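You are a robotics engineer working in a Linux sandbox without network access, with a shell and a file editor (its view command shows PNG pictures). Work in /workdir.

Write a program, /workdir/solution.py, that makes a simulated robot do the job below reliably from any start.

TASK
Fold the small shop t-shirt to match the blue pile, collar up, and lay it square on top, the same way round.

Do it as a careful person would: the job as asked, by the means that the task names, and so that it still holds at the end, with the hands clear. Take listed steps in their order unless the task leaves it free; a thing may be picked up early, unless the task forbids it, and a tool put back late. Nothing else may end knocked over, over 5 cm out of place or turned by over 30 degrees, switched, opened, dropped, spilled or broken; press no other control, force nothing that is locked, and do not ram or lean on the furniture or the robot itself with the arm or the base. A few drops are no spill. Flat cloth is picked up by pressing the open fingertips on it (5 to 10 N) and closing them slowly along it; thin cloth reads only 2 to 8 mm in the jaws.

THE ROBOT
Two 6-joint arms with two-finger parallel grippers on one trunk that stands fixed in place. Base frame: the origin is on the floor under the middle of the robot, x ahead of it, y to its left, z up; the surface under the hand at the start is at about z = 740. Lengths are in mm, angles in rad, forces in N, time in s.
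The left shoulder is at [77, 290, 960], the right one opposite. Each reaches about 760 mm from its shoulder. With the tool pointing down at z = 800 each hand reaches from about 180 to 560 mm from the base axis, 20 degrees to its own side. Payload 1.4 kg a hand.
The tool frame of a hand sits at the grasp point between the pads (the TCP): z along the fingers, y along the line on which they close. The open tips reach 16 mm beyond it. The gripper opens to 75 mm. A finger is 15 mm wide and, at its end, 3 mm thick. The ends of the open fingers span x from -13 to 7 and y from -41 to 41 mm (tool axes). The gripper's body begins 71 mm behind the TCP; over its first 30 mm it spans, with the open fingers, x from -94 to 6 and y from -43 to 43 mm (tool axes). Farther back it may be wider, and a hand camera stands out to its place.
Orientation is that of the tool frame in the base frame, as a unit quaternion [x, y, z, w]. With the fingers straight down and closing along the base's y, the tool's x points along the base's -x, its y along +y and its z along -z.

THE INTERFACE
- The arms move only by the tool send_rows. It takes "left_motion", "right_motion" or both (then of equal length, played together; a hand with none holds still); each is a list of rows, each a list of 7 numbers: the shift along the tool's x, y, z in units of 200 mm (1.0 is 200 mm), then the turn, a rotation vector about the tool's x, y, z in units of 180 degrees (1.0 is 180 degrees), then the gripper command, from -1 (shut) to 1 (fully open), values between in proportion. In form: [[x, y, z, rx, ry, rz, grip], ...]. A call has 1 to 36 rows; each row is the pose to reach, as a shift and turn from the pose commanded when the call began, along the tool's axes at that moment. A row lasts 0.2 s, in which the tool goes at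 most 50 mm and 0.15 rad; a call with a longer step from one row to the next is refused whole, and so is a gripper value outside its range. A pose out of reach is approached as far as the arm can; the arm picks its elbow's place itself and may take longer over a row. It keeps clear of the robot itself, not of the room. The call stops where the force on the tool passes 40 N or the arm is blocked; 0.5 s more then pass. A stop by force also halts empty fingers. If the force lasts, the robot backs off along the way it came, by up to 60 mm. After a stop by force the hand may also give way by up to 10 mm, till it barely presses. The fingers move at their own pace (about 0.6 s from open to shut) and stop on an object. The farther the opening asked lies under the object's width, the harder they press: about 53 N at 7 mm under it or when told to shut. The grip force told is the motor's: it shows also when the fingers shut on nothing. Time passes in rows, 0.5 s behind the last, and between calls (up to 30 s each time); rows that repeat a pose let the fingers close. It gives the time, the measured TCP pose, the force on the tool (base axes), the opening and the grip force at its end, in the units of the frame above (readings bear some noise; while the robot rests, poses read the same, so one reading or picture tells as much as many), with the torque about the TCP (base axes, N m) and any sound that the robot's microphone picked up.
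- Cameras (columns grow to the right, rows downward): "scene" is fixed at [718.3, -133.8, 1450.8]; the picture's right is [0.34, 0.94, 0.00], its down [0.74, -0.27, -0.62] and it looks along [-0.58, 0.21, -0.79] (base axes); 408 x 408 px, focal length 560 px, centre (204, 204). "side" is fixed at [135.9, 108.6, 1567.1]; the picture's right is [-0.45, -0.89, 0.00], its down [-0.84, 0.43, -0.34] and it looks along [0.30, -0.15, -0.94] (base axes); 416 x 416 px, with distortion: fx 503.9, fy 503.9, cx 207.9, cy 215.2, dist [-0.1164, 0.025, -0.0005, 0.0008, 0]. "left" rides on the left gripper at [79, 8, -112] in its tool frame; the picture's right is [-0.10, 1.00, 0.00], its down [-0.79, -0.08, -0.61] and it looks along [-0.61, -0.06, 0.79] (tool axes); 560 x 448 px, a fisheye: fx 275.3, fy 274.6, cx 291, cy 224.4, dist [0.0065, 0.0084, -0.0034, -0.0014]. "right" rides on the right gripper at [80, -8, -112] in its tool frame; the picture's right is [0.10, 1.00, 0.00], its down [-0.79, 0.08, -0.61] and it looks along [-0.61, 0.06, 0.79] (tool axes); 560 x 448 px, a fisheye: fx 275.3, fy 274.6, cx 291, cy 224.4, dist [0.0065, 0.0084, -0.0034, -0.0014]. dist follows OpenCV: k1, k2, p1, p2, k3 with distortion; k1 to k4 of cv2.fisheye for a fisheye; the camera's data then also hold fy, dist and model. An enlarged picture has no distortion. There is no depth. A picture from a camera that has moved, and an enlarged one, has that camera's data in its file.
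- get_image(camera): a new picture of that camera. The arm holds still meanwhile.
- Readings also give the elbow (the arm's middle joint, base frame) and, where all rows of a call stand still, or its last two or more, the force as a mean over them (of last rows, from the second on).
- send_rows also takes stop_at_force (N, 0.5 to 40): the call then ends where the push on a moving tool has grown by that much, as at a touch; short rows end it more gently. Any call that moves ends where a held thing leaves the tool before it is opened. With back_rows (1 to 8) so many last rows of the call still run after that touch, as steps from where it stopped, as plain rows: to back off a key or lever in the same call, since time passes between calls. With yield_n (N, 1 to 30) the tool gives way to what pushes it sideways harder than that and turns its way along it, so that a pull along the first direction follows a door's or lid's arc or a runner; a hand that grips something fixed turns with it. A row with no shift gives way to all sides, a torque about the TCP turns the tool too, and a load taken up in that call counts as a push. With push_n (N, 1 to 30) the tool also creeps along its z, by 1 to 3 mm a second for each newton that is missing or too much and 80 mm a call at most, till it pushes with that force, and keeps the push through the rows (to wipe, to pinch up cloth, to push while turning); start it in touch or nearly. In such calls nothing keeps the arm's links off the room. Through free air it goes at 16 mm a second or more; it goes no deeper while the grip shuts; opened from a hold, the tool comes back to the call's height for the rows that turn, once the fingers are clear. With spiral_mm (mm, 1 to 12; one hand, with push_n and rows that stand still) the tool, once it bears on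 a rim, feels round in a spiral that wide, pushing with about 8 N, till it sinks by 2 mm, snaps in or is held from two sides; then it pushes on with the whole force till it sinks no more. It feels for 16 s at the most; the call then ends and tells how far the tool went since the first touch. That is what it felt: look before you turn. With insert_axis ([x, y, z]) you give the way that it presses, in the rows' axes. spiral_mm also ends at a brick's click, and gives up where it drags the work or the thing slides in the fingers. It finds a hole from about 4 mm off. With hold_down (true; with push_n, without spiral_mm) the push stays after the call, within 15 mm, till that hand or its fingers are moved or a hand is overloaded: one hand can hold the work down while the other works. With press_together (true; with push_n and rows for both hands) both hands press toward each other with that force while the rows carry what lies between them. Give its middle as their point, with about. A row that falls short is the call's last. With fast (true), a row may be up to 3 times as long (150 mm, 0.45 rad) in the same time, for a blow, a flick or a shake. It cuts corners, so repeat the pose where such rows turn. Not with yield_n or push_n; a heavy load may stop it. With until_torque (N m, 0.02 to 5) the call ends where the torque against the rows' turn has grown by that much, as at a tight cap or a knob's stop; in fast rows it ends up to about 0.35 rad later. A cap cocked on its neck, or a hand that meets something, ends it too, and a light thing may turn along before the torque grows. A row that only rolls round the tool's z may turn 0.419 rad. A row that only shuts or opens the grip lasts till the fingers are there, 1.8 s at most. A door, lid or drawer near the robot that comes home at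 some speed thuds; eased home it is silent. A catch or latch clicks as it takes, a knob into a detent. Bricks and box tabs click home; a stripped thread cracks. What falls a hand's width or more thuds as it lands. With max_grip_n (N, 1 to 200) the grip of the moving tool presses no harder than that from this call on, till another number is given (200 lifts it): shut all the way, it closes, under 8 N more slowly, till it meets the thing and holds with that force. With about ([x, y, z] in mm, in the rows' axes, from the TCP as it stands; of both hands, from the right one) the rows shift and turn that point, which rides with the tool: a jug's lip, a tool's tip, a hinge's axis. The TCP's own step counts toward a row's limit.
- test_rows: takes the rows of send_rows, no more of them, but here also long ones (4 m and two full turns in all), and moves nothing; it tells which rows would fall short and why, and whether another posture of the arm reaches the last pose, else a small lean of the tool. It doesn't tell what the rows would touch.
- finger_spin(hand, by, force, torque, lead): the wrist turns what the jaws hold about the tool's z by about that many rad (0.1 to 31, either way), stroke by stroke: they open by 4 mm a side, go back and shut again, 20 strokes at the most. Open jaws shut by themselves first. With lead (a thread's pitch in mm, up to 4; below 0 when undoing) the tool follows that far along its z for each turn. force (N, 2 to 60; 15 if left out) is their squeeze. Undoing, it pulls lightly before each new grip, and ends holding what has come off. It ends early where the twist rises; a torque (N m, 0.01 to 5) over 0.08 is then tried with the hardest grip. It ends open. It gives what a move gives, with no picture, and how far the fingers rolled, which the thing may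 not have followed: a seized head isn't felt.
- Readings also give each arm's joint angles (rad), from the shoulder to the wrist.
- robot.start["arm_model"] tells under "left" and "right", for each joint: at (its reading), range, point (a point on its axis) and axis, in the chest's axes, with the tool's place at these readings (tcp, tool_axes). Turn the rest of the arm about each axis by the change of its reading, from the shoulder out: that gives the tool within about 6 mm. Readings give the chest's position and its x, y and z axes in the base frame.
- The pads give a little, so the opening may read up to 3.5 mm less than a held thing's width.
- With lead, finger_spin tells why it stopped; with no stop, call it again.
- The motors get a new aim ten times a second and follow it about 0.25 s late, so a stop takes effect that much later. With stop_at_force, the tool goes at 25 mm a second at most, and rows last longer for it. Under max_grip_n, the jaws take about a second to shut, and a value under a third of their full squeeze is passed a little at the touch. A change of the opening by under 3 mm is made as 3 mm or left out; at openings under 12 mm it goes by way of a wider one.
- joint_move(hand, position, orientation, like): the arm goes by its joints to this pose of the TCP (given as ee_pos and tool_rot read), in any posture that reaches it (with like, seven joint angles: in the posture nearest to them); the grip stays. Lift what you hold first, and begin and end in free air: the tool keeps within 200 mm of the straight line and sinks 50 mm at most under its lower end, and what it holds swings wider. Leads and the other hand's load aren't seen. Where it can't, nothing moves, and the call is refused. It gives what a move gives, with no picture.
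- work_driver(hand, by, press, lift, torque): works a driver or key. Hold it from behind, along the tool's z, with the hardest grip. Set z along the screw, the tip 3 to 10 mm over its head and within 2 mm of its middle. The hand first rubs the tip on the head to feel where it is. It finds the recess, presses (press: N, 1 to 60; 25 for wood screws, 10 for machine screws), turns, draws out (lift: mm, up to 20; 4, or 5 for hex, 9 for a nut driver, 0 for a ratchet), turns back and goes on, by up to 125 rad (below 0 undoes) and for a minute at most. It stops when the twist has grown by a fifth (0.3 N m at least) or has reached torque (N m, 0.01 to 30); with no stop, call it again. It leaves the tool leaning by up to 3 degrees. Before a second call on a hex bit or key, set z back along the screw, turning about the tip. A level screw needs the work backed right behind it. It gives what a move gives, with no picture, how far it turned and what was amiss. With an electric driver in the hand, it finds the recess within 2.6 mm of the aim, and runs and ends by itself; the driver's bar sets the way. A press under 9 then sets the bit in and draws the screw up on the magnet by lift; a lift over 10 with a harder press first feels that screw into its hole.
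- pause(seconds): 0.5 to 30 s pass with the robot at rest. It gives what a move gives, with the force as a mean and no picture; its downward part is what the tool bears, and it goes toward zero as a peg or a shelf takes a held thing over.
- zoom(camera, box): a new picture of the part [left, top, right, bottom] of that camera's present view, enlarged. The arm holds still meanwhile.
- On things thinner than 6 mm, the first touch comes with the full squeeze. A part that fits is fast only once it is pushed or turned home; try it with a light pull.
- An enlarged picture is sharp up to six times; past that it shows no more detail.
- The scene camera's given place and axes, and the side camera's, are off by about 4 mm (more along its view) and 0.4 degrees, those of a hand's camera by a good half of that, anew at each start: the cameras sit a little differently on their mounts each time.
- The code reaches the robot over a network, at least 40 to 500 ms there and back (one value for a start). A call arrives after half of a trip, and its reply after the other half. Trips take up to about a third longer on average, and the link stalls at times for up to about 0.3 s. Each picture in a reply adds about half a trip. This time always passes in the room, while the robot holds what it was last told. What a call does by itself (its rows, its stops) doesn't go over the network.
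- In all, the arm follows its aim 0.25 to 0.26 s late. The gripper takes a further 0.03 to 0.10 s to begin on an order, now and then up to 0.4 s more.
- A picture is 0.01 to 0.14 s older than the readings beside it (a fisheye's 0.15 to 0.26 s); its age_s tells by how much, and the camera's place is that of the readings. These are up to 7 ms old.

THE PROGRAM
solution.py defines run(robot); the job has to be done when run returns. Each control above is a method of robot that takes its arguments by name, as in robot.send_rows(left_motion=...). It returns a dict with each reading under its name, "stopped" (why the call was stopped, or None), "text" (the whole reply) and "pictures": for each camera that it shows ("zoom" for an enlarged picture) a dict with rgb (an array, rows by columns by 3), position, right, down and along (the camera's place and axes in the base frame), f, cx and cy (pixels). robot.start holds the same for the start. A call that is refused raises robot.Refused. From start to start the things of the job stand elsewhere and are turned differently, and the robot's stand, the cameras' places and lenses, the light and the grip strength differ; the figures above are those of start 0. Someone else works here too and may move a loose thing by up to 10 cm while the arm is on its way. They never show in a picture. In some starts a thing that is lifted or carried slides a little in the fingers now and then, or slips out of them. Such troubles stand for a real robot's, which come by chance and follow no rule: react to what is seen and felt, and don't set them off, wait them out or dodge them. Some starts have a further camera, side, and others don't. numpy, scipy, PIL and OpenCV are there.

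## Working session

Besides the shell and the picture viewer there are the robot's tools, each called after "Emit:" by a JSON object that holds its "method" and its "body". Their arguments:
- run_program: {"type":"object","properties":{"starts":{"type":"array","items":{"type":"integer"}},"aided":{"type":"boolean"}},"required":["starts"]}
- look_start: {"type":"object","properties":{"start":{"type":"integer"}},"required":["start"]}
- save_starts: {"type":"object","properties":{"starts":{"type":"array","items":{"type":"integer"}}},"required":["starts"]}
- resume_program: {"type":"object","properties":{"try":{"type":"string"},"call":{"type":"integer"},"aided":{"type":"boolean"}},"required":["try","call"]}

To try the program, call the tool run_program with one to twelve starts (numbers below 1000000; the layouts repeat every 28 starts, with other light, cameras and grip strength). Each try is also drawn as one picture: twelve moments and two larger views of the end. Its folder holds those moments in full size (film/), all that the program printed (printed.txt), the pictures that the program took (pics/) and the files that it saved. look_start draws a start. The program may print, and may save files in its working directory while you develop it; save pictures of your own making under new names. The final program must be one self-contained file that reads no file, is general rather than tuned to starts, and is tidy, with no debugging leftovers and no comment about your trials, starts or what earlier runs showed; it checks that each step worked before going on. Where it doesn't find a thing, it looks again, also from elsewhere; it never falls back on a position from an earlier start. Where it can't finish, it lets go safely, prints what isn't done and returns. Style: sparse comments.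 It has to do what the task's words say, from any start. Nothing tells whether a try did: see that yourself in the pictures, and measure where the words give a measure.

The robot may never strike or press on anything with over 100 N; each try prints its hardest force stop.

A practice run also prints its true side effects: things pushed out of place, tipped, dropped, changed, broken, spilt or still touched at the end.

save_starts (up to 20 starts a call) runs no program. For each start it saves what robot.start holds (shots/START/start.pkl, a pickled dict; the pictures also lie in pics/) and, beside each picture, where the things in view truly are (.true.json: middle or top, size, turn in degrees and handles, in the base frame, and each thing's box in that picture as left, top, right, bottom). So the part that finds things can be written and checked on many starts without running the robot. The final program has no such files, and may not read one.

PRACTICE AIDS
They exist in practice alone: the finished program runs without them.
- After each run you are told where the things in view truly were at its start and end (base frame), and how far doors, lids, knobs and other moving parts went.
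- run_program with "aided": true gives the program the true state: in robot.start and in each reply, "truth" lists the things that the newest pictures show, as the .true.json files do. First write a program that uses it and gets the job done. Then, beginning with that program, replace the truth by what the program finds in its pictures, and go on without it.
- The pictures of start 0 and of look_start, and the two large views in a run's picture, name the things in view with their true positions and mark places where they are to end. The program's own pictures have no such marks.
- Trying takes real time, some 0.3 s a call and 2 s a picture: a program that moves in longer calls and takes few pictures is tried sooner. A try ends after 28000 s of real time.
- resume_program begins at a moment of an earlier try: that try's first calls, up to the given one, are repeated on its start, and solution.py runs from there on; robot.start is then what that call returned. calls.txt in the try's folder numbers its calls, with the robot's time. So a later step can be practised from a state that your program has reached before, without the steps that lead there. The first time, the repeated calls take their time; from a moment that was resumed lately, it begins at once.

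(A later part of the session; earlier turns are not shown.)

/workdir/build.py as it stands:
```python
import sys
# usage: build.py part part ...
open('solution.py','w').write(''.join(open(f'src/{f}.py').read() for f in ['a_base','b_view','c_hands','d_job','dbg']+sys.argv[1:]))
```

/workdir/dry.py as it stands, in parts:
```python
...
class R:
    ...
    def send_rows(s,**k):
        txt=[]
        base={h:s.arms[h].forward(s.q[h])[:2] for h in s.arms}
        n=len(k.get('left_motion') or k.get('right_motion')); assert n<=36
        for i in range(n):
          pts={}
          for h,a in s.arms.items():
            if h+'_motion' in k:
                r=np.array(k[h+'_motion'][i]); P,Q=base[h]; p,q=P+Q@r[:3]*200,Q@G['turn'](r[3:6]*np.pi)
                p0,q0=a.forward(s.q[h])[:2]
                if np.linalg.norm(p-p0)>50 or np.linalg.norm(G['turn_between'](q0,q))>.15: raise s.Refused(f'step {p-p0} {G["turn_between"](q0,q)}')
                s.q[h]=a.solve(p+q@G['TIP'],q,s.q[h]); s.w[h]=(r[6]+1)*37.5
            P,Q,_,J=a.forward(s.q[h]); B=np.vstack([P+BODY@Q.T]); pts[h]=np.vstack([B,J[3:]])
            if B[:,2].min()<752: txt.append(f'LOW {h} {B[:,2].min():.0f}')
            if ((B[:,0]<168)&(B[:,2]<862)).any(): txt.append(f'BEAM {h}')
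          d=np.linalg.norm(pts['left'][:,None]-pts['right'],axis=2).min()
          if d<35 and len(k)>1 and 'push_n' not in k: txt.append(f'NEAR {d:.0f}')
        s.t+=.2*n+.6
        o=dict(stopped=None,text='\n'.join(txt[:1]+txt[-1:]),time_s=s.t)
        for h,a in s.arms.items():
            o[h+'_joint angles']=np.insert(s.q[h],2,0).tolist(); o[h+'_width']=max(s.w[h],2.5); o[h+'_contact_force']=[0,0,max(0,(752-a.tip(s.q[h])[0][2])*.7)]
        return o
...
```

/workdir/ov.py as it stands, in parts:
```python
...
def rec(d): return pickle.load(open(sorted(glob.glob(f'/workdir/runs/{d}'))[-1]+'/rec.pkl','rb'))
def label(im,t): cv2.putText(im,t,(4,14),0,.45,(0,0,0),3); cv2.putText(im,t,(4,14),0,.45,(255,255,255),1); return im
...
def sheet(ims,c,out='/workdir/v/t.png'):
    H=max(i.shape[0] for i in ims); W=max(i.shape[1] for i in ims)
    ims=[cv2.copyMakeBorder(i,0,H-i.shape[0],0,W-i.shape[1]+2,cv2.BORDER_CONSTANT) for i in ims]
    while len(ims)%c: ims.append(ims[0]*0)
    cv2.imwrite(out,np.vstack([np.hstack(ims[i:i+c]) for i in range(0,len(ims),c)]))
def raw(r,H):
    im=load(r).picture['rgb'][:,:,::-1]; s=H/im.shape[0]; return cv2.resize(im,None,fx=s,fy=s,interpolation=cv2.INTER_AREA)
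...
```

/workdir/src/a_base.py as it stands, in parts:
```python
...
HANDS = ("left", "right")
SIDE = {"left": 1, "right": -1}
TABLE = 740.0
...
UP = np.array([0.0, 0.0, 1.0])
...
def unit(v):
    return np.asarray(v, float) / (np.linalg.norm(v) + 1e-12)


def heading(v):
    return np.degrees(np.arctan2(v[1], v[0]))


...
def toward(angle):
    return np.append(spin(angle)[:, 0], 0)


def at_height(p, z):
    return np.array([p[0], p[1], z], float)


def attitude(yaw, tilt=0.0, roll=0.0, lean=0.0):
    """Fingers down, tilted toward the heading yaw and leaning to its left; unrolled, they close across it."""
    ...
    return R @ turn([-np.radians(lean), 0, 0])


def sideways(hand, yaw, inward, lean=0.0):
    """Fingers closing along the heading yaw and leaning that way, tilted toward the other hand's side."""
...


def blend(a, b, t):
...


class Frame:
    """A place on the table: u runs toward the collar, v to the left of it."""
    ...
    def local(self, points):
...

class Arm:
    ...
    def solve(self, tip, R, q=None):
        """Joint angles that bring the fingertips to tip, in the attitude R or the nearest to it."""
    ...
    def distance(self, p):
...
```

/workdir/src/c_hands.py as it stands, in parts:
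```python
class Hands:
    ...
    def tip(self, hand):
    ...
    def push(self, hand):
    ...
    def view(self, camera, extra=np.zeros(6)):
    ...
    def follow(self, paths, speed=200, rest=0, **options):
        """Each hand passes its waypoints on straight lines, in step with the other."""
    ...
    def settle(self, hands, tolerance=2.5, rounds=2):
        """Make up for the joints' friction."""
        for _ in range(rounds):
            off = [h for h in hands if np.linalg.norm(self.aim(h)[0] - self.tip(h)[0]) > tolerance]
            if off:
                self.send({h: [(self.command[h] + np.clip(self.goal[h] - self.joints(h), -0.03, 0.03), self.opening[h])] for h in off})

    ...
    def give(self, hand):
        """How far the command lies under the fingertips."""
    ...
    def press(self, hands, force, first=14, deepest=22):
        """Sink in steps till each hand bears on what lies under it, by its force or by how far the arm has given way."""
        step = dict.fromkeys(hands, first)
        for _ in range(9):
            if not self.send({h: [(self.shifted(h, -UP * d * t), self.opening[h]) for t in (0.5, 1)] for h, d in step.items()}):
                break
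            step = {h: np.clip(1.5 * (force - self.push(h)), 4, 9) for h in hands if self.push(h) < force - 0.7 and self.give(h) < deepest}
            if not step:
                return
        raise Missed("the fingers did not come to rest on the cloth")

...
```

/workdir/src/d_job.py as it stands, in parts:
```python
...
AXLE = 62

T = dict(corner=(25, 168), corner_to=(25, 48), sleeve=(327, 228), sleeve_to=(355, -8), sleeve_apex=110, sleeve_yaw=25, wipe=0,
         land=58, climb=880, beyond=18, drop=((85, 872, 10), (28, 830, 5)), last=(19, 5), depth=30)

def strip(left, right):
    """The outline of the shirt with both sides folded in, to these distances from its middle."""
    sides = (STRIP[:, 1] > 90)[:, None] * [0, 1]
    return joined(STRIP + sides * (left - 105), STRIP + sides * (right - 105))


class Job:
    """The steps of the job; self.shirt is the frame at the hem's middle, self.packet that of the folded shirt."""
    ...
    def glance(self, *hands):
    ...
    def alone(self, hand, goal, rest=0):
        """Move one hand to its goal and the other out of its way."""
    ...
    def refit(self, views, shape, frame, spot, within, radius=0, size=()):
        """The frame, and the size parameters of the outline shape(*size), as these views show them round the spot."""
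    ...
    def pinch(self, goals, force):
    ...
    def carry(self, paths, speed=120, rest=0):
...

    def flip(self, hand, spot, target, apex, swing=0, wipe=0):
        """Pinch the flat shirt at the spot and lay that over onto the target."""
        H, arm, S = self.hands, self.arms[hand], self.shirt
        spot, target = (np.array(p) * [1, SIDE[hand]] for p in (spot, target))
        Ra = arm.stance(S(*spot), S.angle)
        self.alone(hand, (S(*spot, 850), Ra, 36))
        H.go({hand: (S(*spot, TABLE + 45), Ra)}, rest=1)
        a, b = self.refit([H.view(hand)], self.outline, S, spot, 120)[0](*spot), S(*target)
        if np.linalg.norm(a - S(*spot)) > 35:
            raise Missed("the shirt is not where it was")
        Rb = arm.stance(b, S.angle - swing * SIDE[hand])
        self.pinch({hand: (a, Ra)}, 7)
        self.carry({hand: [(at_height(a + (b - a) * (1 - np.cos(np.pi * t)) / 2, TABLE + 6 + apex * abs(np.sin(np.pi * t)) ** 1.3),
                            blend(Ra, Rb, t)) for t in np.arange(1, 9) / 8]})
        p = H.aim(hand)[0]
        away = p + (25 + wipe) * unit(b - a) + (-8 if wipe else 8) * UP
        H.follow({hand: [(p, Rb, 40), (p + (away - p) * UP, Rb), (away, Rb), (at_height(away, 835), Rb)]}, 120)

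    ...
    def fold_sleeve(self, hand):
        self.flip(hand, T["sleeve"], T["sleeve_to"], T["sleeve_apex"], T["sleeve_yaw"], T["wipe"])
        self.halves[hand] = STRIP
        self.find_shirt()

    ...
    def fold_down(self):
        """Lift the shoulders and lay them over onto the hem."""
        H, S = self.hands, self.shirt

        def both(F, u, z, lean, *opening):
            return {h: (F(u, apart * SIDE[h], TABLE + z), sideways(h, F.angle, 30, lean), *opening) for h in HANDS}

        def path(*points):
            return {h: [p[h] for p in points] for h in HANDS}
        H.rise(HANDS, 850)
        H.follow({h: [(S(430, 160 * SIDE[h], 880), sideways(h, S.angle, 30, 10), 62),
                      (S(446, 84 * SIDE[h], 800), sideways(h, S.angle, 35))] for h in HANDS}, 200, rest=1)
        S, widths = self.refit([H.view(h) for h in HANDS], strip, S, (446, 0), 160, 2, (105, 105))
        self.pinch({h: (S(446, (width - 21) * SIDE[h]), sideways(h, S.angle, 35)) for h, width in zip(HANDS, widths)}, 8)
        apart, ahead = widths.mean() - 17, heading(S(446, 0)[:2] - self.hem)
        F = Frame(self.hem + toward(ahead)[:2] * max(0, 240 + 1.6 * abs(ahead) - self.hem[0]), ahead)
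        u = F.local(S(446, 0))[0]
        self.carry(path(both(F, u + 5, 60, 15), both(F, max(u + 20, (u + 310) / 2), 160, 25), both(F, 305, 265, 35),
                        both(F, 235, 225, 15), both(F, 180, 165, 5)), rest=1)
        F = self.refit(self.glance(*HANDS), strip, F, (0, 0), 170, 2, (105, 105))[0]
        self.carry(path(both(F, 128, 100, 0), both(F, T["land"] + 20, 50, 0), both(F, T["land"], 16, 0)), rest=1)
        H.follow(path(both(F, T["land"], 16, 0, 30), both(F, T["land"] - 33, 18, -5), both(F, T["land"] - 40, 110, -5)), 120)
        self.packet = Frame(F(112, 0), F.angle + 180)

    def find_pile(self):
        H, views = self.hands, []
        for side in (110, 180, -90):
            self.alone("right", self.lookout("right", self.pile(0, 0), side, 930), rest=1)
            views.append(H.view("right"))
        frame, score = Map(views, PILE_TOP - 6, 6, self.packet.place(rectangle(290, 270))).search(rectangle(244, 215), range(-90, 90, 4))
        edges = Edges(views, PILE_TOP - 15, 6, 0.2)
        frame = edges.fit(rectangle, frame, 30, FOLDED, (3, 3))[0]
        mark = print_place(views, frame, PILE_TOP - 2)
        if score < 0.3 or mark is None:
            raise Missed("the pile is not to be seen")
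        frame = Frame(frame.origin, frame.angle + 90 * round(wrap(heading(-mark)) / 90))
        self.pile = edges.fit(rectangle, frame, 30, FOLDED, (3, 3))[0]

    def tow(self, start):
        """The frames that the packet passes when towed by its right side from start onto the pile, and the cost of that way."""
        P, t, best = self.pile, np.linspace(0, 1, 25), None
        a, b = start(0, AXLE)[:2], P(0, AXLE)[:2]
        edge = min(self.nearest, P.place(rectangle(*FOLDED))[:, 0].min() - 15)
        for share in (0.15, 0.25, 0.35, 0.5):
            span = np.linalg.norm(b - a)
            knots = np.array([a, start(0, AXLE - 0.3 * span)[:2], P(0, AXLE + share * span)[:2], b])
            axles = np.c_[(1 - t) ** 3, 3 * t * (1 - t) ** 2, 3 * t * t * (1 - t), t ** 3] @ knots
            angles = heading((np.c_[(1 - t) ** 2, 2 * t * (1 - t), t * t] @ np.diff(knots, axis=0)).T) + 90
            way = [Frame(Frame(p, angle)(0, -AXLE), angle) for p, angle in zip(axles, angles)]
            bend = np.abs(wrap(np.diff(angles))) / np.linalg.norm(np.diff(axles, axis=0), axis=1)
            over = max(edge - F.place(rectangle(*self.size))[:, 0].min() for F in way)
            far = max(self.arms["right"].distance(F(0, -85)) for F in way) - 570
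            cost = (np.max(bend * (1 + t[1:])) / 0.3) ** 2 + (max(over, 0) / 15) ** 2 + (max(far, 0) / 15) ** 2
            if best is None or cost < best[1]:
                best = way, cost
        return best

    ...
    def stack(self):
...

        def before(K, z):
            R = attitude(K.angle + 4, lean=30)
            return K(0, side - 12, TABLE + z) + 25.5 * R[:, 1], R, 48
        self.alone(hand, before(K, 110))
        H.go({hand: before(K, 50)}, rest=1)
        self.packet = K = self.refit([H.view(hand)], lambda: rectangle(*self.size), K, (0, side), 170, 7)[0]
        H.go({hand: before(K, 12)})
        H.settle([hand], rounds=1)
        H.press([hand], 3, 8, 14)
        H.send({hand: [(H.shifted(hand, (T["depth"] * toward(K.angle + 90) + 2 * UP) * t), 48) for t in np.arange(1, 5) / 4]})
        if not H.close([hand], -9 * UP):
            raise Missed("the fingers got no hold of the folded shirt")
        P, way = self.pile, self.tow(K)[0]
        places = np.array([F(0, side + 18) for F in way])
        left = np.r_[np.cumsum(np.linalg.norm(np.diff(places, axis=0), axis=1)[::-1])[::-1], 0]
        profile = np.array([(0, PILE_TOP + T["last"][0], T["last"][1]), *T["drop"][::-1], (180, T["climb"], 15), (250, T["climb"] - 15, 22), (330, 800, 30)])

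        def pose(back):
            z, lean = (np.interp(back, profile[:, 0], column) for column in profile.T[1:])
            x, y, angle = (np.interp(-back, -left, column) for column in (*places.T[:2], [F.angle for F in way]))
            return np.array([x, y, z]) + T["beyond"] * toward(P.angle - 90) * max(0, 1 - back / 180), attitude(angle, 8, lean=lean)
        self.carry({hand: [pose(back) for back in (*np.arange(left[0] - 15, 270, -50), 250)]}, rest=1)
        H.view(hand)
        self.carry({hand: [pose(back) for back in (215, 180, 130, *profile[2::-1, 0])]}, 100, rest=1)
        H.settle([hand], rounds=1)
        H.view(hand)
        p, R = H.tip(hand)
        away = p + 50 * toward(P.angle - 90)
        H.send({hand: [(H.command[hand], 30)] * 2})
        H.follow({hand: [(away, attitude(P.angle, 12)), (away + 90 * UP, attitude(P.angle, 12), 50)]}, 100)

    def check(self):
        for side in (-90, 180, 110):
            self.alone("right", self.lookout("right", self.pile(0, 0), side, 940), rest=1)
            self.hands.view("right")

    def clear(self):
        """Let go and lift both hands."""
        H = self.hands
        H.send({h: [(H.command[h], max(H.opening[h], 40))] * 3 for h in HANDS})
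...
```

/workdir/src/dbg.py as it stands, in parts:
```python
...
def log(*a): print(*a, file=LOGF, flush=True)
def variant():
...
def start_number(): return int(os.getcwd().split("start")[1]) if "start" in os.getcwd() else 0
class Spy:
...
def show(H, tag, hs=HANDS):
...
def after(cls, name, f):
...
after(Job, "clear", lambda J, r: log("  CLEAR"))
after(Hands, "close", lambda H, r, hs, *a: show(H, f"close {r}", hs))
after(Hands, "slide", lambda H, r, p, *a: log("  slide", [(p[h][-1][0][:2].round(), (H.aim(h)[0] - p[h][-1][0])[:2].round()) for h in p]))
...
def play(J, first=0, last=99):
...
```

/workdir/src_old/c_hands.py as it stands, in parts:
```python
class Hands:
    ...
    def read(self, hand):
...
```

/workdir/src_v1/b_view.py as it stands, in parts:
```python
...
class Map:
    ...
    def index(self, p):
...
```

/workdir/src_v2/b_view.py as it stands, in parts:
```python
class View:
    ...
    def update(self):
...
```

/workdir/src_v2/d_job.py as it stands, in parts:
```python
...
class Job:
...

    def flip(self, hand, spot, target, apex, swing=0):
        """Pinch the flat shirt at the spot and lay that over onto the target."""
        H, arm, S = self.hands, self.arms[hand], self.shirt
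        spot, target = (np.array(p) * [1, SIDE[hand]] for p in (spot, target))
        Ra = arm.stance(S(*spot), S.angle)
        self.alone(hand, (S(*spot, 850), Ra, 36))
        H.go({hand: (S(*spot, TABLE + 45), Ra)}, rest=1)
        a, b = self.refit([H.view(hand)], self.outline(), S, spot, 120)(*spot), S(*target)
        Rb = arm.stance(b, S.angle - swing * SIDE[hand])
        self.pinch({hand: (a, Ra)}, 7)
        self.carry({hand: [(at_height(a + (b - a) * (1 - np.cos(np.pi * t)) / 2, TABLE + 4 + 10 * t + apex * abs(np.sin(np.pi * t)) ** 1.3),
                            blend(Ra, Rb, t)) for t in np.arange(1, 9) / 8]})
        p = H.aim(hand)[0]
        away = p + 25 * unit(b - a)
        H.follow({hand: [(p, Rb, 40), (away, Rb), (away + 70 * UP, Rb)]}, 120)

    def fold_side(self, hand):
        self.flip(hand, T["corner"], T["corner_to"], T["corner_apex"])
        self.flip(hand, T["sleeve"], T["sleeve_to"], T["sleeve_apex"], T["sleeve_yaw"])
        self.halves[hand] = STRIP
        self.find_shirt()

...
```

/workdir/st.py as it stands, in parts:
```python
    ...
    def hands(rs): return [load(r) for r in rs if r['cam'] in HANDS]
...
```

View /workdir/v/t.png

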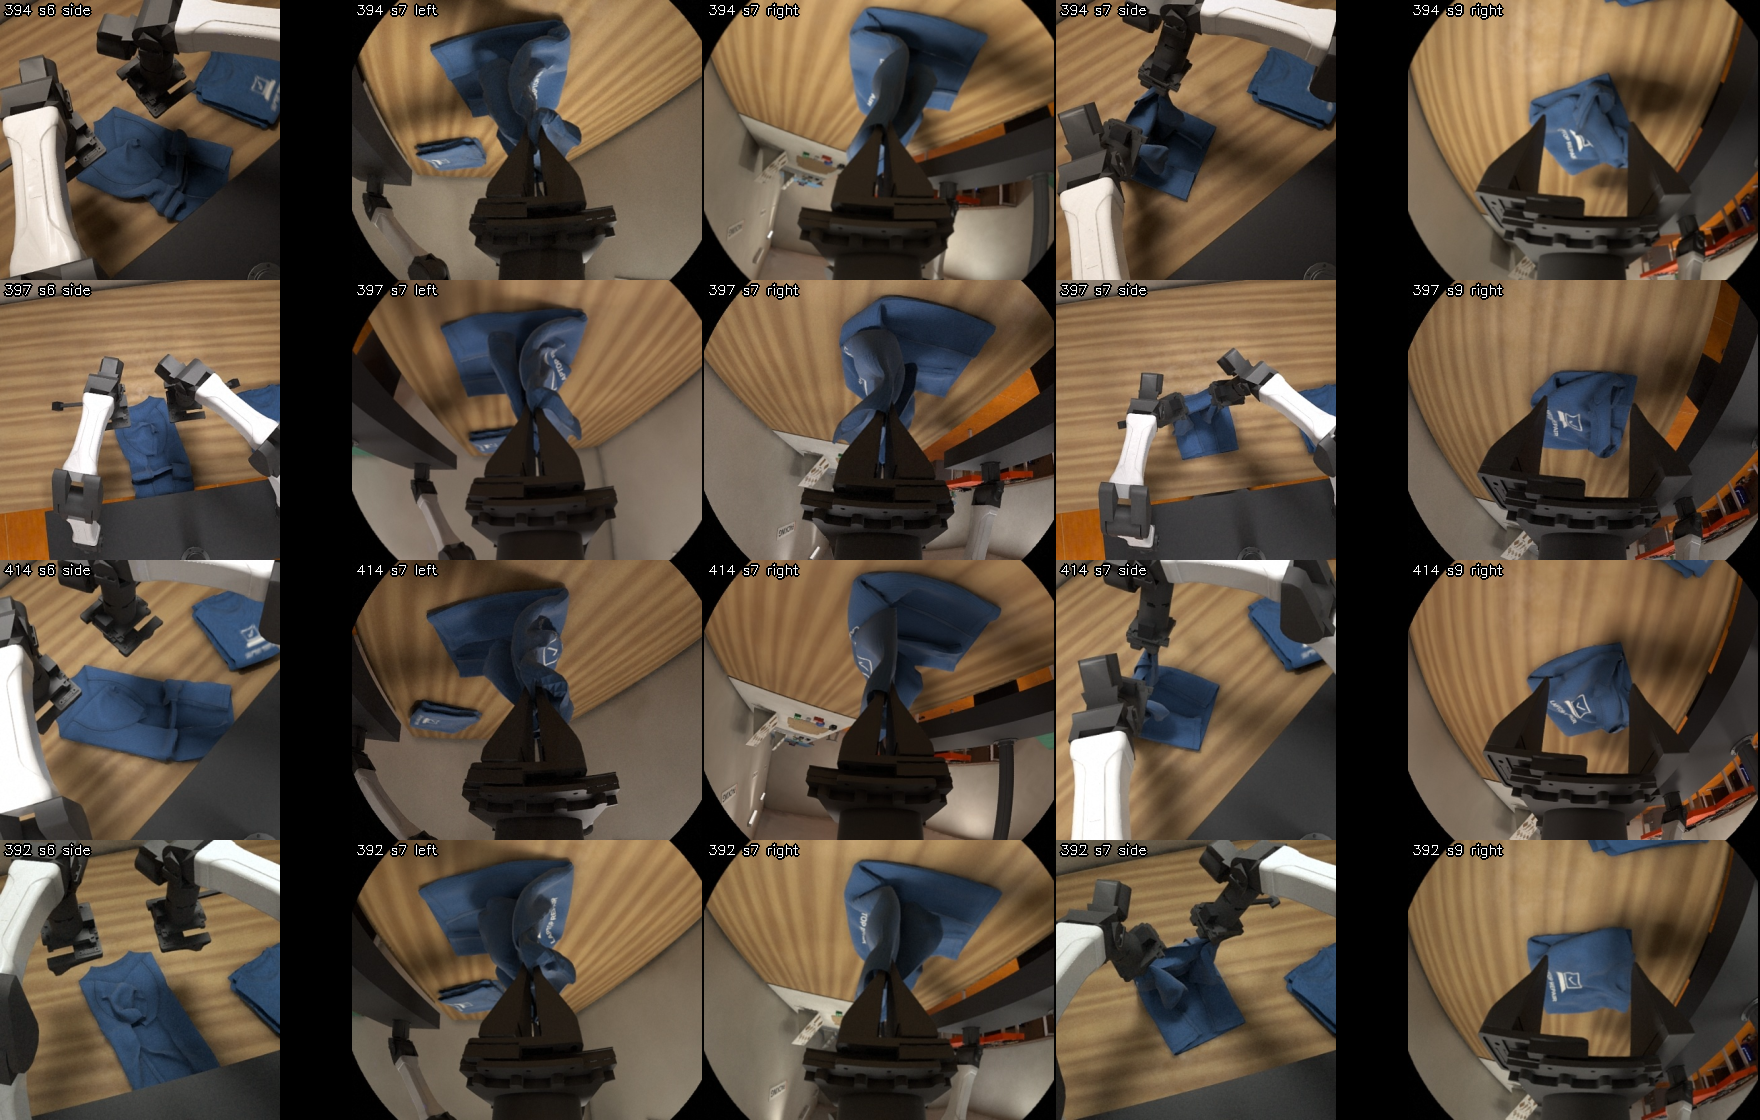

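```bash
cd /workdir; for n in 392 393 395 397 399 400 406 407 410 411; do echo "## $n $(grep -- '-- 9' runs/037_start$n/log.txt | cut -d' ' -f10-)"; sed -n '/== 10/,/-- 10/p' runs/037_start$n/log.txt | grep -E "press|close|carry|refit|!!" | sed -E 's/#[0-9]+ t=[0-9/]+ r //' | cut -c1-125 | sed -n '1,3p;$p'; done; python3 - <<'E'
from ov import *
ims=[]
for n in (392,397,406,407,410):
    R=rec(f'037_start{n}'); a=[r for r in R if r['tag']=='10']
    ims+= [label(raw(r,270),f"{n} s{r['tag']} {r['cam']}") for r in a[-3:]]
sheet(ims[0::3]+ims[1::3]+ims[2::3],5)
E
```

```text
## 392 packet (388,75)@326.0 pile (314,-365)@20.9
  refit pic54 (0, np.float64(-108.09124831318582)) [328. -14.] -> [ 3.  14.1] 1.5 []
  press  tip=[349.  11. 755.] err=[ 7.  6. -9.] cmd=[ 2.  4. -2.] rerr=[ 1. -1.  1.] F=[-3. -2.  6.] w=48.9
  close True tip=[367.  35. 751.] err=[ 25.  31. -14.] cmd=[-1.  5. -4.] rerr=[ 2. -2.  1.] F=[-3. -4.  6.] w=7.0
  carry tip=[ 342. -457.  802.] err=[-11.   8.   2.] cmd=[11. -8. -2.] rerr=[ 1.  1. -2.] F=[-3.  2.  0.] w=6.8
## 393 packet (402,-7)@341.8 pile (411,-461)@16.7
  refit pic58 (0, np.float64(-107.42446651923554)) [ 368. -109.] -> [9.  1.4] -2.4 []
  press  tip=[ 382. -104.  753.] err=[  4.  -3. -12.] cmd=[-10.   6.  10.] rerr=[-0. -1.  1.] F=[ 1. -1.  3.] w=46.8
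  close True tip=[387. -75. 751.] err=[  9.  25. -14.] cmd=[-5.  5.  5.] rerr=[ 1. -1.  1.] F=[-3. -2.  4.] w=5.8
  carry tip=[ 464. -557.  804.] err=[22.  7.  4.] cmd=[-22.  -7.  -4.] rerr=[-0. -2.  1.] F=[-7.  6. -1.] w=5.5
## 395 packet (432,49)@38.6 pile (454,-402)@-24.2
  refit pic58 (0, np.float64(-105.01412775673171)) [497. -33.] -> [-3.  3.] 1.8 []
  press  tip=[487. -26. 752.] err=[  1.   0. -13.] cmd=[ -0.  -1. -17.] rerr=[ 0. -0.  1.] F=[-4. -3.  4.] w=48.0
  close True tip=[476.  -4. 749.] err=[ -9.  22. -15.] cmd=[-10.   0. -21.] rerr=[ 1. -2.  0.] F=[-1. -2.  6.] w=8.7
  carry tip=[ 413. -488.  799.] err=[ 1. 10. -1.] cmd=[ -1. -10.   1.] rerr=[2. 1. 0.] F=[ 4. -0.  2.] w=8.1
## 397 packet (386,85)@349.6 pile (360,-362)@6.7
  refit pic54 (0, np.float64(-102.73937312624797)) [368. -16.] -> [-1.   1.7] -0.8 []
  press  tip=[371.  -2. 755.] err=[  3.   2. -10.] cmd=[ -5.  -2. -13.] rerr=[ 0. -1. -0.] F=[-1. -2.  5.] w=49.4
  !! 184 stopped in row 4 (right hand): the force on the tool passed its limit at 40 N (the readings are from after the stop)
  carry tip=[ 365. -457.  804.] err=[-8.  8.  4.] cmd=[ 8. -8. -4.] rerr=[ 1.  1. -0.] F=[-4.  4.  1.] w=7.0
## 399 packet (437,55)@32.0 pile (534,-406)@5.1
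  refit pic58 (0, np.float64(-103.31512747201725)) [491. -33.] -> [11.   2.3] 4.4 []
  press  tip=[496. -16. 757.] err=[ 4.  2. -8.] cmd=[  0.   1. -15.] rerr=[ 1. -1.  1.] F=[-10.  -4.   2.] w=47.7
  close True tip=[486.   5. 752.] err=[ -6.  23. -13.] cmd=[ -8.   4. -17.] rerr=[-0. -3.  1.] F=[ 3. -0.  4.] w=8.5
  carry tip=[ 542. -499.  808.] err=[-1. 11.  8.] cmd=[  1. -11.  -8.] rerr=[2. 0. 0.] F=[-6.  4.  0.] w=4.7
## 400 packet (439,-30)@361.4 pile (431,-534)@0.1
  refit pic54 (0, np.float64(-104.76646954380011)) [ 442. -135.] -> [ 6.  -1.2] 0.3 []
  press  tip=[ 453. -126.  754.] err=[  7.  -0. -10.] cmd=[-5. -1. -9.] rerr=[ 0. -1. -0.] F=[-0.  0.  2.] w=48.0
  close True tip=[ 448. -102.  750.] err=[  3.  24. -15.] cmd=[ -1.   5. -11.] rerr=[ 0. -1. -1.] F=[-5. -2.  4.] w=7.5
  carry tip=[ 432. -627.  807.] err=[ 0. 12.  7.] cmd=[ -0. -12.  -7.] rerr=[ 2.  0. -0.] F=[-6.  6.  0.] w=7.0
## 406 packet (382,-23)@335.5 pile (418,-472)@26.4
  refit pic54 (0, np.float64(-104.32104865471436)) [ 339. -117.] -> [8.  5.3] 3.2 []
  press  tip=[ 358. -102.  757.] err=[ 8.  4. -8.] cmd=[ 7.  1. -1.] rerr=[ 1. -2.  1.] F=[-3. -1.  2.] w=48.0
  close True tip=[370. -75. 752.] err=[ 20.  31. -12.] cmd=[ 5.  2. -4.] rerr=[ 2. -2.  2.] F=[-3. -1.  2.] w=4.5
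  carry tip=[ 464. -555.  806.] err=[-0. 11.  6.] cmd=[  0. -11.  -6.] rerr=[ 1. -0. -1.] F=[-8.  6. -1.] w=4.3
## 407 packet (429,44)@27.1 pile (407,-409)@-24.1
  refit pic58 (0, np.float64(-115.56165222229423)) [482. -59.] -> [12.   4.6] 7.1 []
  press  tip=[482. -43. 748.] err=[ -2.  -1. -16.] cmd=[ 3.  2. -8.] rerr=[0. 0. 0.] F=[8. 2. 5.] w=47.6
  close True tip=[471. -18. 747.] err=[-12.  25. -18.] cmd=[ -2.   1. -13.] rerr=[ 0. -2.  1.] F=[-8. -3.  3.] w=8.0
  carry tip=[ 366. -511.  809.] err=[6. 4. 9.] cmd=[-6. -4. -9.] rerr=[ 1. -1.  0.] F=[ 2. -0.  2.] w=7.2
## 410 packet (392,-1)@306.6 pile (307,-452)@10.2
  refit pic58 (0, np.float64(-103.27767530291906)) [309. -62.] -> [-1.   4.3] 1.8 []
  press  tip=[321. -49. 754.] err=[  3.   3. -11.] cmd=[-5. -1. -4.] rerr=[ 1. -1.  0.] F=[1. 0. 2.] w=47.0
  close True tip=[342. -31. 750.] err=[ 24.  21. -15.] cmd=[-2. -1. -7.] rerr=[ 1. -1.  1.] F=[-3. -3.  6.] w=9.0
  carry tip=[ 321. -540.  803.] err=[-5. 14.  3.] cmd=[  5. -14.  -3.] rerr=[ 2.  1. -1.] F=[-3.  5.  0.] w=8.3
## 411 packet (429,17)@36.9 pile (521,-435)@-19.5
  refit pic58 (0, np.float64(-111.14248491134784)) [495. -72.] -> [3.  2.1] 1.2 []
  press  tip=[497. -59. 754.] err=[  8.   3. -11.] cmd=[ -7.   1. -11.] rerr=[ 1. -2.  0.] F=[-0. -1.  4.] w=48.0
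  close True tip=[480. -35. 750.] err=[ -9.  26. -15.] cmd=[ -8.   1. -14.] rerr=[ 1. -2.  1.] F=[ 3. -0.  5.] w=8.2
  carry tip=[ 488. -534.  808.] err=[4. 5. 8.] cmd=[-4. -5. -8.] rerr=[ 0. -0.  1.] F=[0. 0. 3.] w=7.4
```

View /workdir/v/t.png

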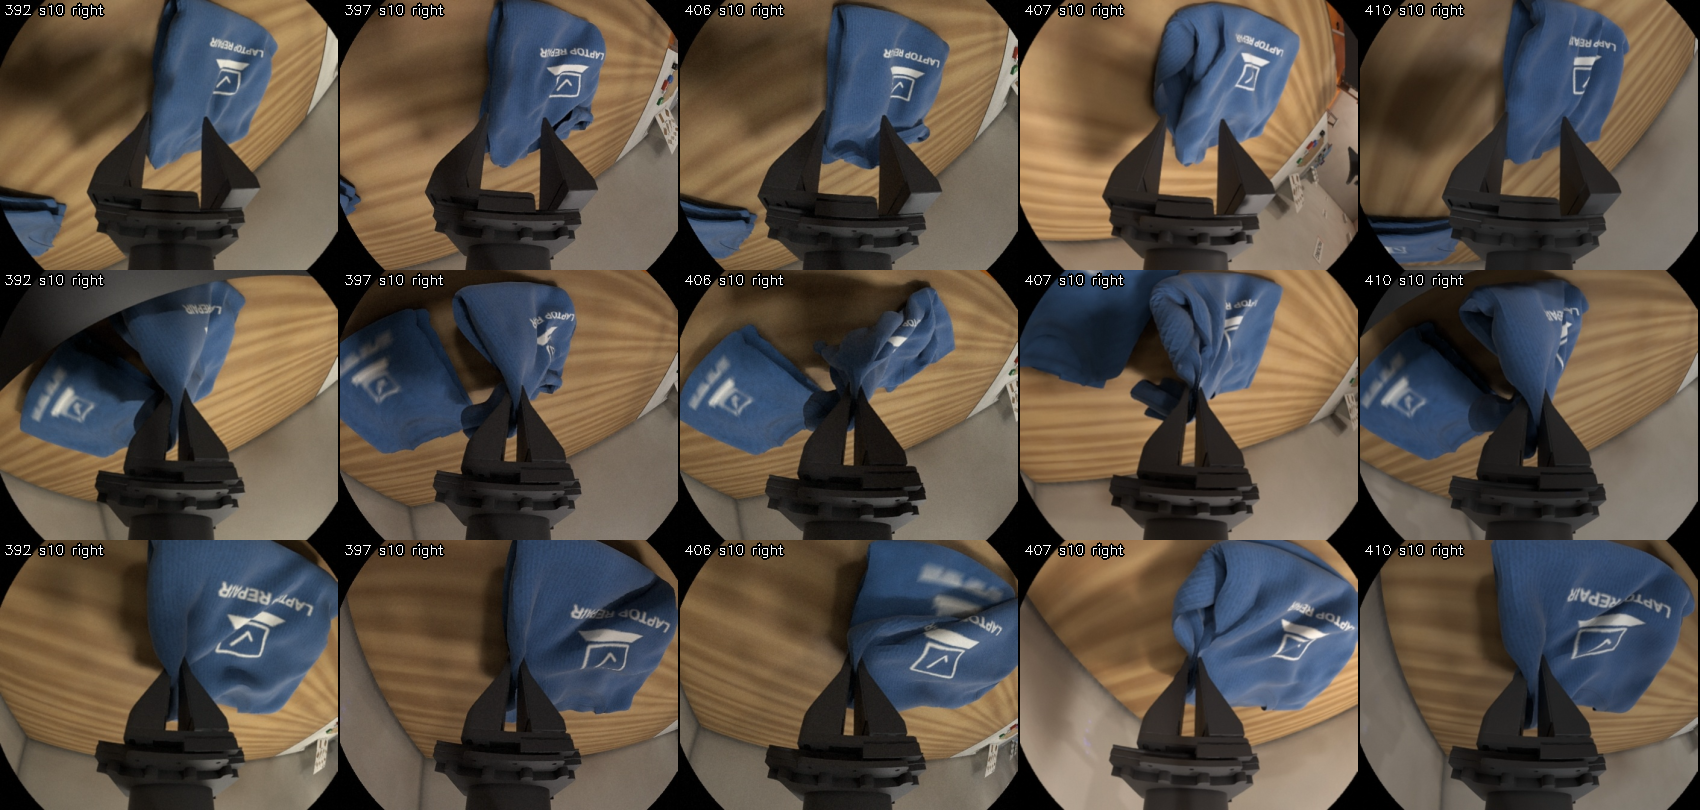

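```bash
cd /workdir; python3 - <<'E'
s=open('src/c_hands.py').read()
s=s.replace('''for h in hands if self.push(h) < force - 0.7 and self.give(h) < deepest}''','''for h in hands
                    if self.give(h) < (deepest if self.push(h) < force - 0.7 else 9)}''')
open('src/c_hands.py','w').write(s)
s=open('src/d_job.py').read()
a=s.index('T = dict('); b=s.index('def strip(')
s=s[:a]+'''T = dict(corner=(25, 168), corner_to=(25, 48), sleeve=(347, 249), sleeve_to=(378, -35), sleeve_apex=110, sleeve_yaw=25,
         shoulder=452, span=62, inset=8, land=40, sweep=33, spot=0, hook=0,
         climb=880, beyond=-3, drop=((130, 876, 12), (85, 872, 10), (28, 830, 5)), last=(19, 5), depth=30)


'''+s[b:]
s=s.replace("apex, swing=0, wipe=0)","apex, swing=0)").replace(', T["sleeve_yaw"], T["wipe"])',', T["sleeve_yaw"])')
s=s.replace('''        away = p + (25 + wipe) * unit(b - a) + (-8 if wipe else 8) * UP
        H.follow({hand: [(p, Rb, 40), (p + (away - p) * UP, Rb), (away, Rb), (at_height(away, 835), Rb)]}, 120)''','''        away = p + 25 * unit(b - a) + 8 * UP
        H.follow({hand: [(p, Rb, 40), (p + 8 * UP, Rb), (away, Rb), (at_height(away, 835), Rb)]}, 120)''')
a=s.index("        H.follow({h: [(S(430, 160"); b=s.index("    def find_pile")
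s=s[:a]+'''        H.follow({h: [(S(430, 160 * SIDE[h], 880), sideways(h, S.angle, 30, 10), T["span"]),
                      (S(450, 88 * SIDE[h], 800), sideways(h, S.angle, 35))] for h in HANDS}, 200, rest=1)
        S, widths = self.refit([H.view(h) for h in HANDS], strip, S, (446, 0), 160, 2, (105, 105))
        self.pinch({h: (S(T["shoulder"], (width - T["inset"]) * SIDE[h]), sideways(h, S.angle, 35)) for h, width in zip(HANDS, widths)}, 8)
        apart, ahead = widths.mean() - T["inset"] + 2, heading(S(446, 0)[:2] - self.hem)
        F = Frame(self.hem + toward(ahead)[:2] * max(0, 240 + 1.6 * abs(ahead) - self.hem[0]), ahead)
        u, land = F.local(S(T["shoulder"], 0))[0], T["land"]
        self.carry(path(both(F, u + 5, 60, 15), both(F, max(u + 20, (u + 310) / 2), 160, 25), both(F, 305, 270, 35),
                        both(F, 255, 243, 20)), rest=1)
        F = self.refit(self.glance(*HANDS), strip, F, (0, 0), 170, 2, (105, 105))[0]
        self.carry(path(both(F, 200, 218, 10), both(F, 150, 170, 5)), rest=1)
        F = self.refit(self.glance(*HANDS), strip, F, (0, 0), 170, 2, (105, 105))[0]
        self.carry(path(both(F, land + 62, 105, 0), both(F, land + 18, 50, 0), both(F, land, 18, 0)), rest=1)
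        H.follow(path(both(F, land, 18, 0, 30), both(F, land - T["sweep"], 20, -5), both(F, land - T["sweep"] - 7, 110, -5)), 120)
        self.packet = Frame(F(108, 0), F.angle + 180)

'''+s[b:]
s=s.replace('''        a, b = start(0, AXLE)[:2], P(0, AXLE)[:2]
''','''        crab = np.degrees(np.arctan2(T["spot"], 85))
        a, b = start(0, 0)[:2] + AXLE * toward(start.angle + crab + 90)[:2], P(0, 0)[:2] + AXLE * toward(P.angle + crab + 90)[:2]
''')
s=s.replace('''knots = np.array([a, start(0, AXLE - 0.3 * span)[:2], P(0, AXLE + share * span)[:2], b])''','''knots = np.array([a, a + 0.3 * span * toward(start.angle + crab - 90)[:2], b - share * span * toward(P.angle + crab - 90)[:2], b])''')
s=s.replace('''Frame(Frame(p, angle)(0, -AXLE), angle) for''','''Frame(Frame(p, angle)(0, -AXLE), angle - crab) for''')
s=s.replace('return K(0, side - 12, TABLE + z)','return K(T["spot"], side - 12, TABLE + z)').replace("F(0, side + 18) for F in way",'F(T["spot"], side + 18) for F in way')
s=s.replace("H.press([hand], 3, 8, 14)","H.press([hand], 4.5, 10, 18)")
s=s.replace('''+ T["beyond"] * toward(P.angle - 90) * max(0, 1 - back / 180), attitude''','''+ T["beyond"] * toward(P.angle - 90) * max(0, 1 - back / 180) - T["hook"] * toward(P.angle) * np.interp(back, [0, 10, 60, 180], [0, 1, 1, 0]), attitude''')
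s=s.replace("(215, 180, 130, *profile[2::-1, 0])","(215, 180, *profile[len(T['drop'])::-1, 0])")
s=s.replace('''        H.settle([hand], rounds=1)
        H.view(hand)
        p, R = H.tip(hand)''','''        H.settle([hand], rounds=1)
        H.view(hand)
        p, R = H.tip(hand)''')
s=s.replace('''            self.hands.view("right")

''','''            self.hands.view("right")
        self.alone("right", (self.pile(40, 0, 985), attitude(self.pile.angle, -12), 75), rest=1)
        self.hands.view("right")

''')
open('src/d_job.py','w').write(s)
s=open('src/dbg.py').read()
s=s.replace('after(Hands, "close",','after(Hands, "settle", lambda H, r, hs, *a: TAG[0] == "10" and show(H, "settle", hs))\nafter(Hands, "close",')
open('src/dbg.py','w').write(s)
E
cat > src/f1.py <<'E'

def run(robot):
    k = [0, 1, 2, 3, 5, 7, 8, 14, 15, 18, 19, 22].index(start_number() % 28) if start_number() else variant()
    a, b = k % 3, k % 4
    T.update([dict(), dict(sweep=55), dict(shoulder=462, span=44, land=24, sweep=40)][a])
    early = ((130, 858, 12), (85, 838, 12), (12, 828, 8))
    T.update([dict(hook=20, drop=((130, 876, 12), (85, 868, 10), (12, 822, 5))), dict(drop=early), dict(spot=-20), dict(drop=early, hook=20)][b])
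    log("fold", a, "stack", b)
    play(Job(Spy(robot)))
E
python3 build.py f1; python3 dry.py 0 2 | grep -E ">>|strain|FAIL|TOW|Error"; python3 dry.py 2 0 | grep -E ">>|strain|FAIL|TOW|Error"
```

```text
FAILED ^^^^^^^^^^
FAILED ^^^^^^^^^^
```

```bash
cd /workdir; python3 dry.py 0 2 | tail -20
```

```text
-- 1 call 0 t=0/0 pics 0 shirt (228,-8)@8.7 packet None pile (320,-361)@23.0
== 2 fold the right side in
  press the fingers did not come to rest on the cloth #12 t=15/0 r tip=[ 274. -172.  714.] err=[ -0.  -0. -46.] cmd=[ 0.  0. -0.] rerr=[-0.  0.  0.] F=[ 0.  0. 27.] w=36.0
  CLEAR
  press the fingers did not come to rest on the cloth #27 t=36/0 r tip=[ 274. -172.  714.] err=[  0.   0. -46.] cmd=[-0. -0.  0.] rerr=[-0.  0.  0.] F=[ 0.  0. 27.] w=36.0
  CLEAR
  press the fingers did not come to rest on the cloth #42 t=56/1 r tip=[ 274. -172.  714.] err=[  0.   0. -46.] cmd=[-0. -0.  0.] rerr=[-0.  0.  0.] F=[ 0.  0. 27.] w=36.0
FAILED ^^^^^^^^^^
  File "/workdir/solution.py", line 735, in pinch
    H.press(goals, force)
    ~~~~~~~^^^^^^^^^^^^^^
  File "/workdir/solution.py", line 984, in new
    try: r = old(s, *a, **k)
             ~~~^^^^^^^^^^^^
  File "/workdir/solution.py", line 559, in press
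    raise Missed("the fingers did not come to rest on the cloth")
<run_path>.Missed: the fingers did not come to rest on the cloth

  CLEAR
```

```bash
cd /workdir; python3 - <<'E'
s=open('dry.py').read()
s=s.replace('''            o[h+'_joint angles']=np.insert(s.q[h],2,0).tolist(); o[h+'_width']=max(s.w[h],2.5); o[h+'_contact_force']=[0,0,max(0,(752-a.tip(s.q[h])[0][2])*.7)]''','''            p,r,_=a.tip(s.q[h]); floor=744+abs(r[2,1])*s.w[h]/2; q=s.q[h] if p[2]>floor else a.solve(np.r_[p[:2],floor],r,s.q[h])
            o[h+'_joint angles']=np.insert(q,2,0).tolist(); o[h+'_width']=max(s.w[h],6.5); o[h+'_contact_force']=[0,0,max(0,(floor-p[2])*.7)]''')
open('dry.py','w').write(s)
E
python3 dry.py 0 2 | grep -E ">>|strain|FAIL|TOW|Error"; python3 dry.py 2 0 | grep -E ">>|strain|FAIL|TOW|Error"
```

```text
  >> 63 ['BEAM left', 'BEAM left']
  TOW (390,89)@343.0 0.5 [-17. -18. -16. -12.  -6.   1.   9.  16.  23.]
  strain 8.1 [ 357. -345.  985.] q [ -2.  17.  81.  85.  96. -25.]
  strain 8.1 [599. 124. 816.] q [38. 71. 40. 20. 88. -2.]
  strain 10.5 [591. 154. 778.] q [40. 76. 40. 12. 87. -3.]
  strain 11.8 [587. 164. 746.] q [41. 80. 40.  6. 86. -5.]
  >> 17 ['LOW right 737', 'LOW right 737']
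  strain 11.7 [587. 164. 746.] q [41. 80. 40.  6. 86. -5.]
  strain 11.6 [587. 164. 754.] q [41. 79. 40.  7. 86. -5.]
  strain 15.2 [580. 188. 754.] q [43. 81. 40.  2. 87. -3.]
  strain 15.7 [580. 188. 835.] q [43. 72. 40. 11. 87. -3.]
  >> 18 ['LOW right 737', 'LOW right 736']
  TOW (390,118)@326.0 4.5 [-34. -32. -29. -25. -20. -12.  -2.  11.  26.]
  strain 9.3 [ 372. -314.  985.] q [  3.  19.  78.  85.  95. -23.]
```

```bash
cd /workdir; python3 - <<'E'
s=open('src/d_job.py').read()
s=s.replace('''        self.carry({hand: [(at_height(a + (b - a) * (1 - np.cos(np.pi * t)) / 2, TABLE + 6 + apex * abs(np.sin(np.pi * t)) ** 1.3),
                            blend(Ra, Rb, t)) for t in np.arange(1, 9) / 8]})''','''        clearance = np.clip((arm.distance(b) - 665) / 2, 0, 30)  # far out the hand lies so flat that its body nears the table
        self.carry({hand: [(at_height(a + (b - a) * (1 - np.cos(np.pi * t)) / 2, TABLE + 6 + clearance * t + apex * abs(np.sin(np.pi * t)) ** 1.3),
                            blend(Ra, Rb, t)) for t in np.arange(1, 9) / 8]})''')
s=s.replace("max(0, 240 + 1.6","max(0, 248 + 1.6")
open('src/d_job.py','w').write(s)
E
python3 build.py f1
```

```text
(no output)
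```

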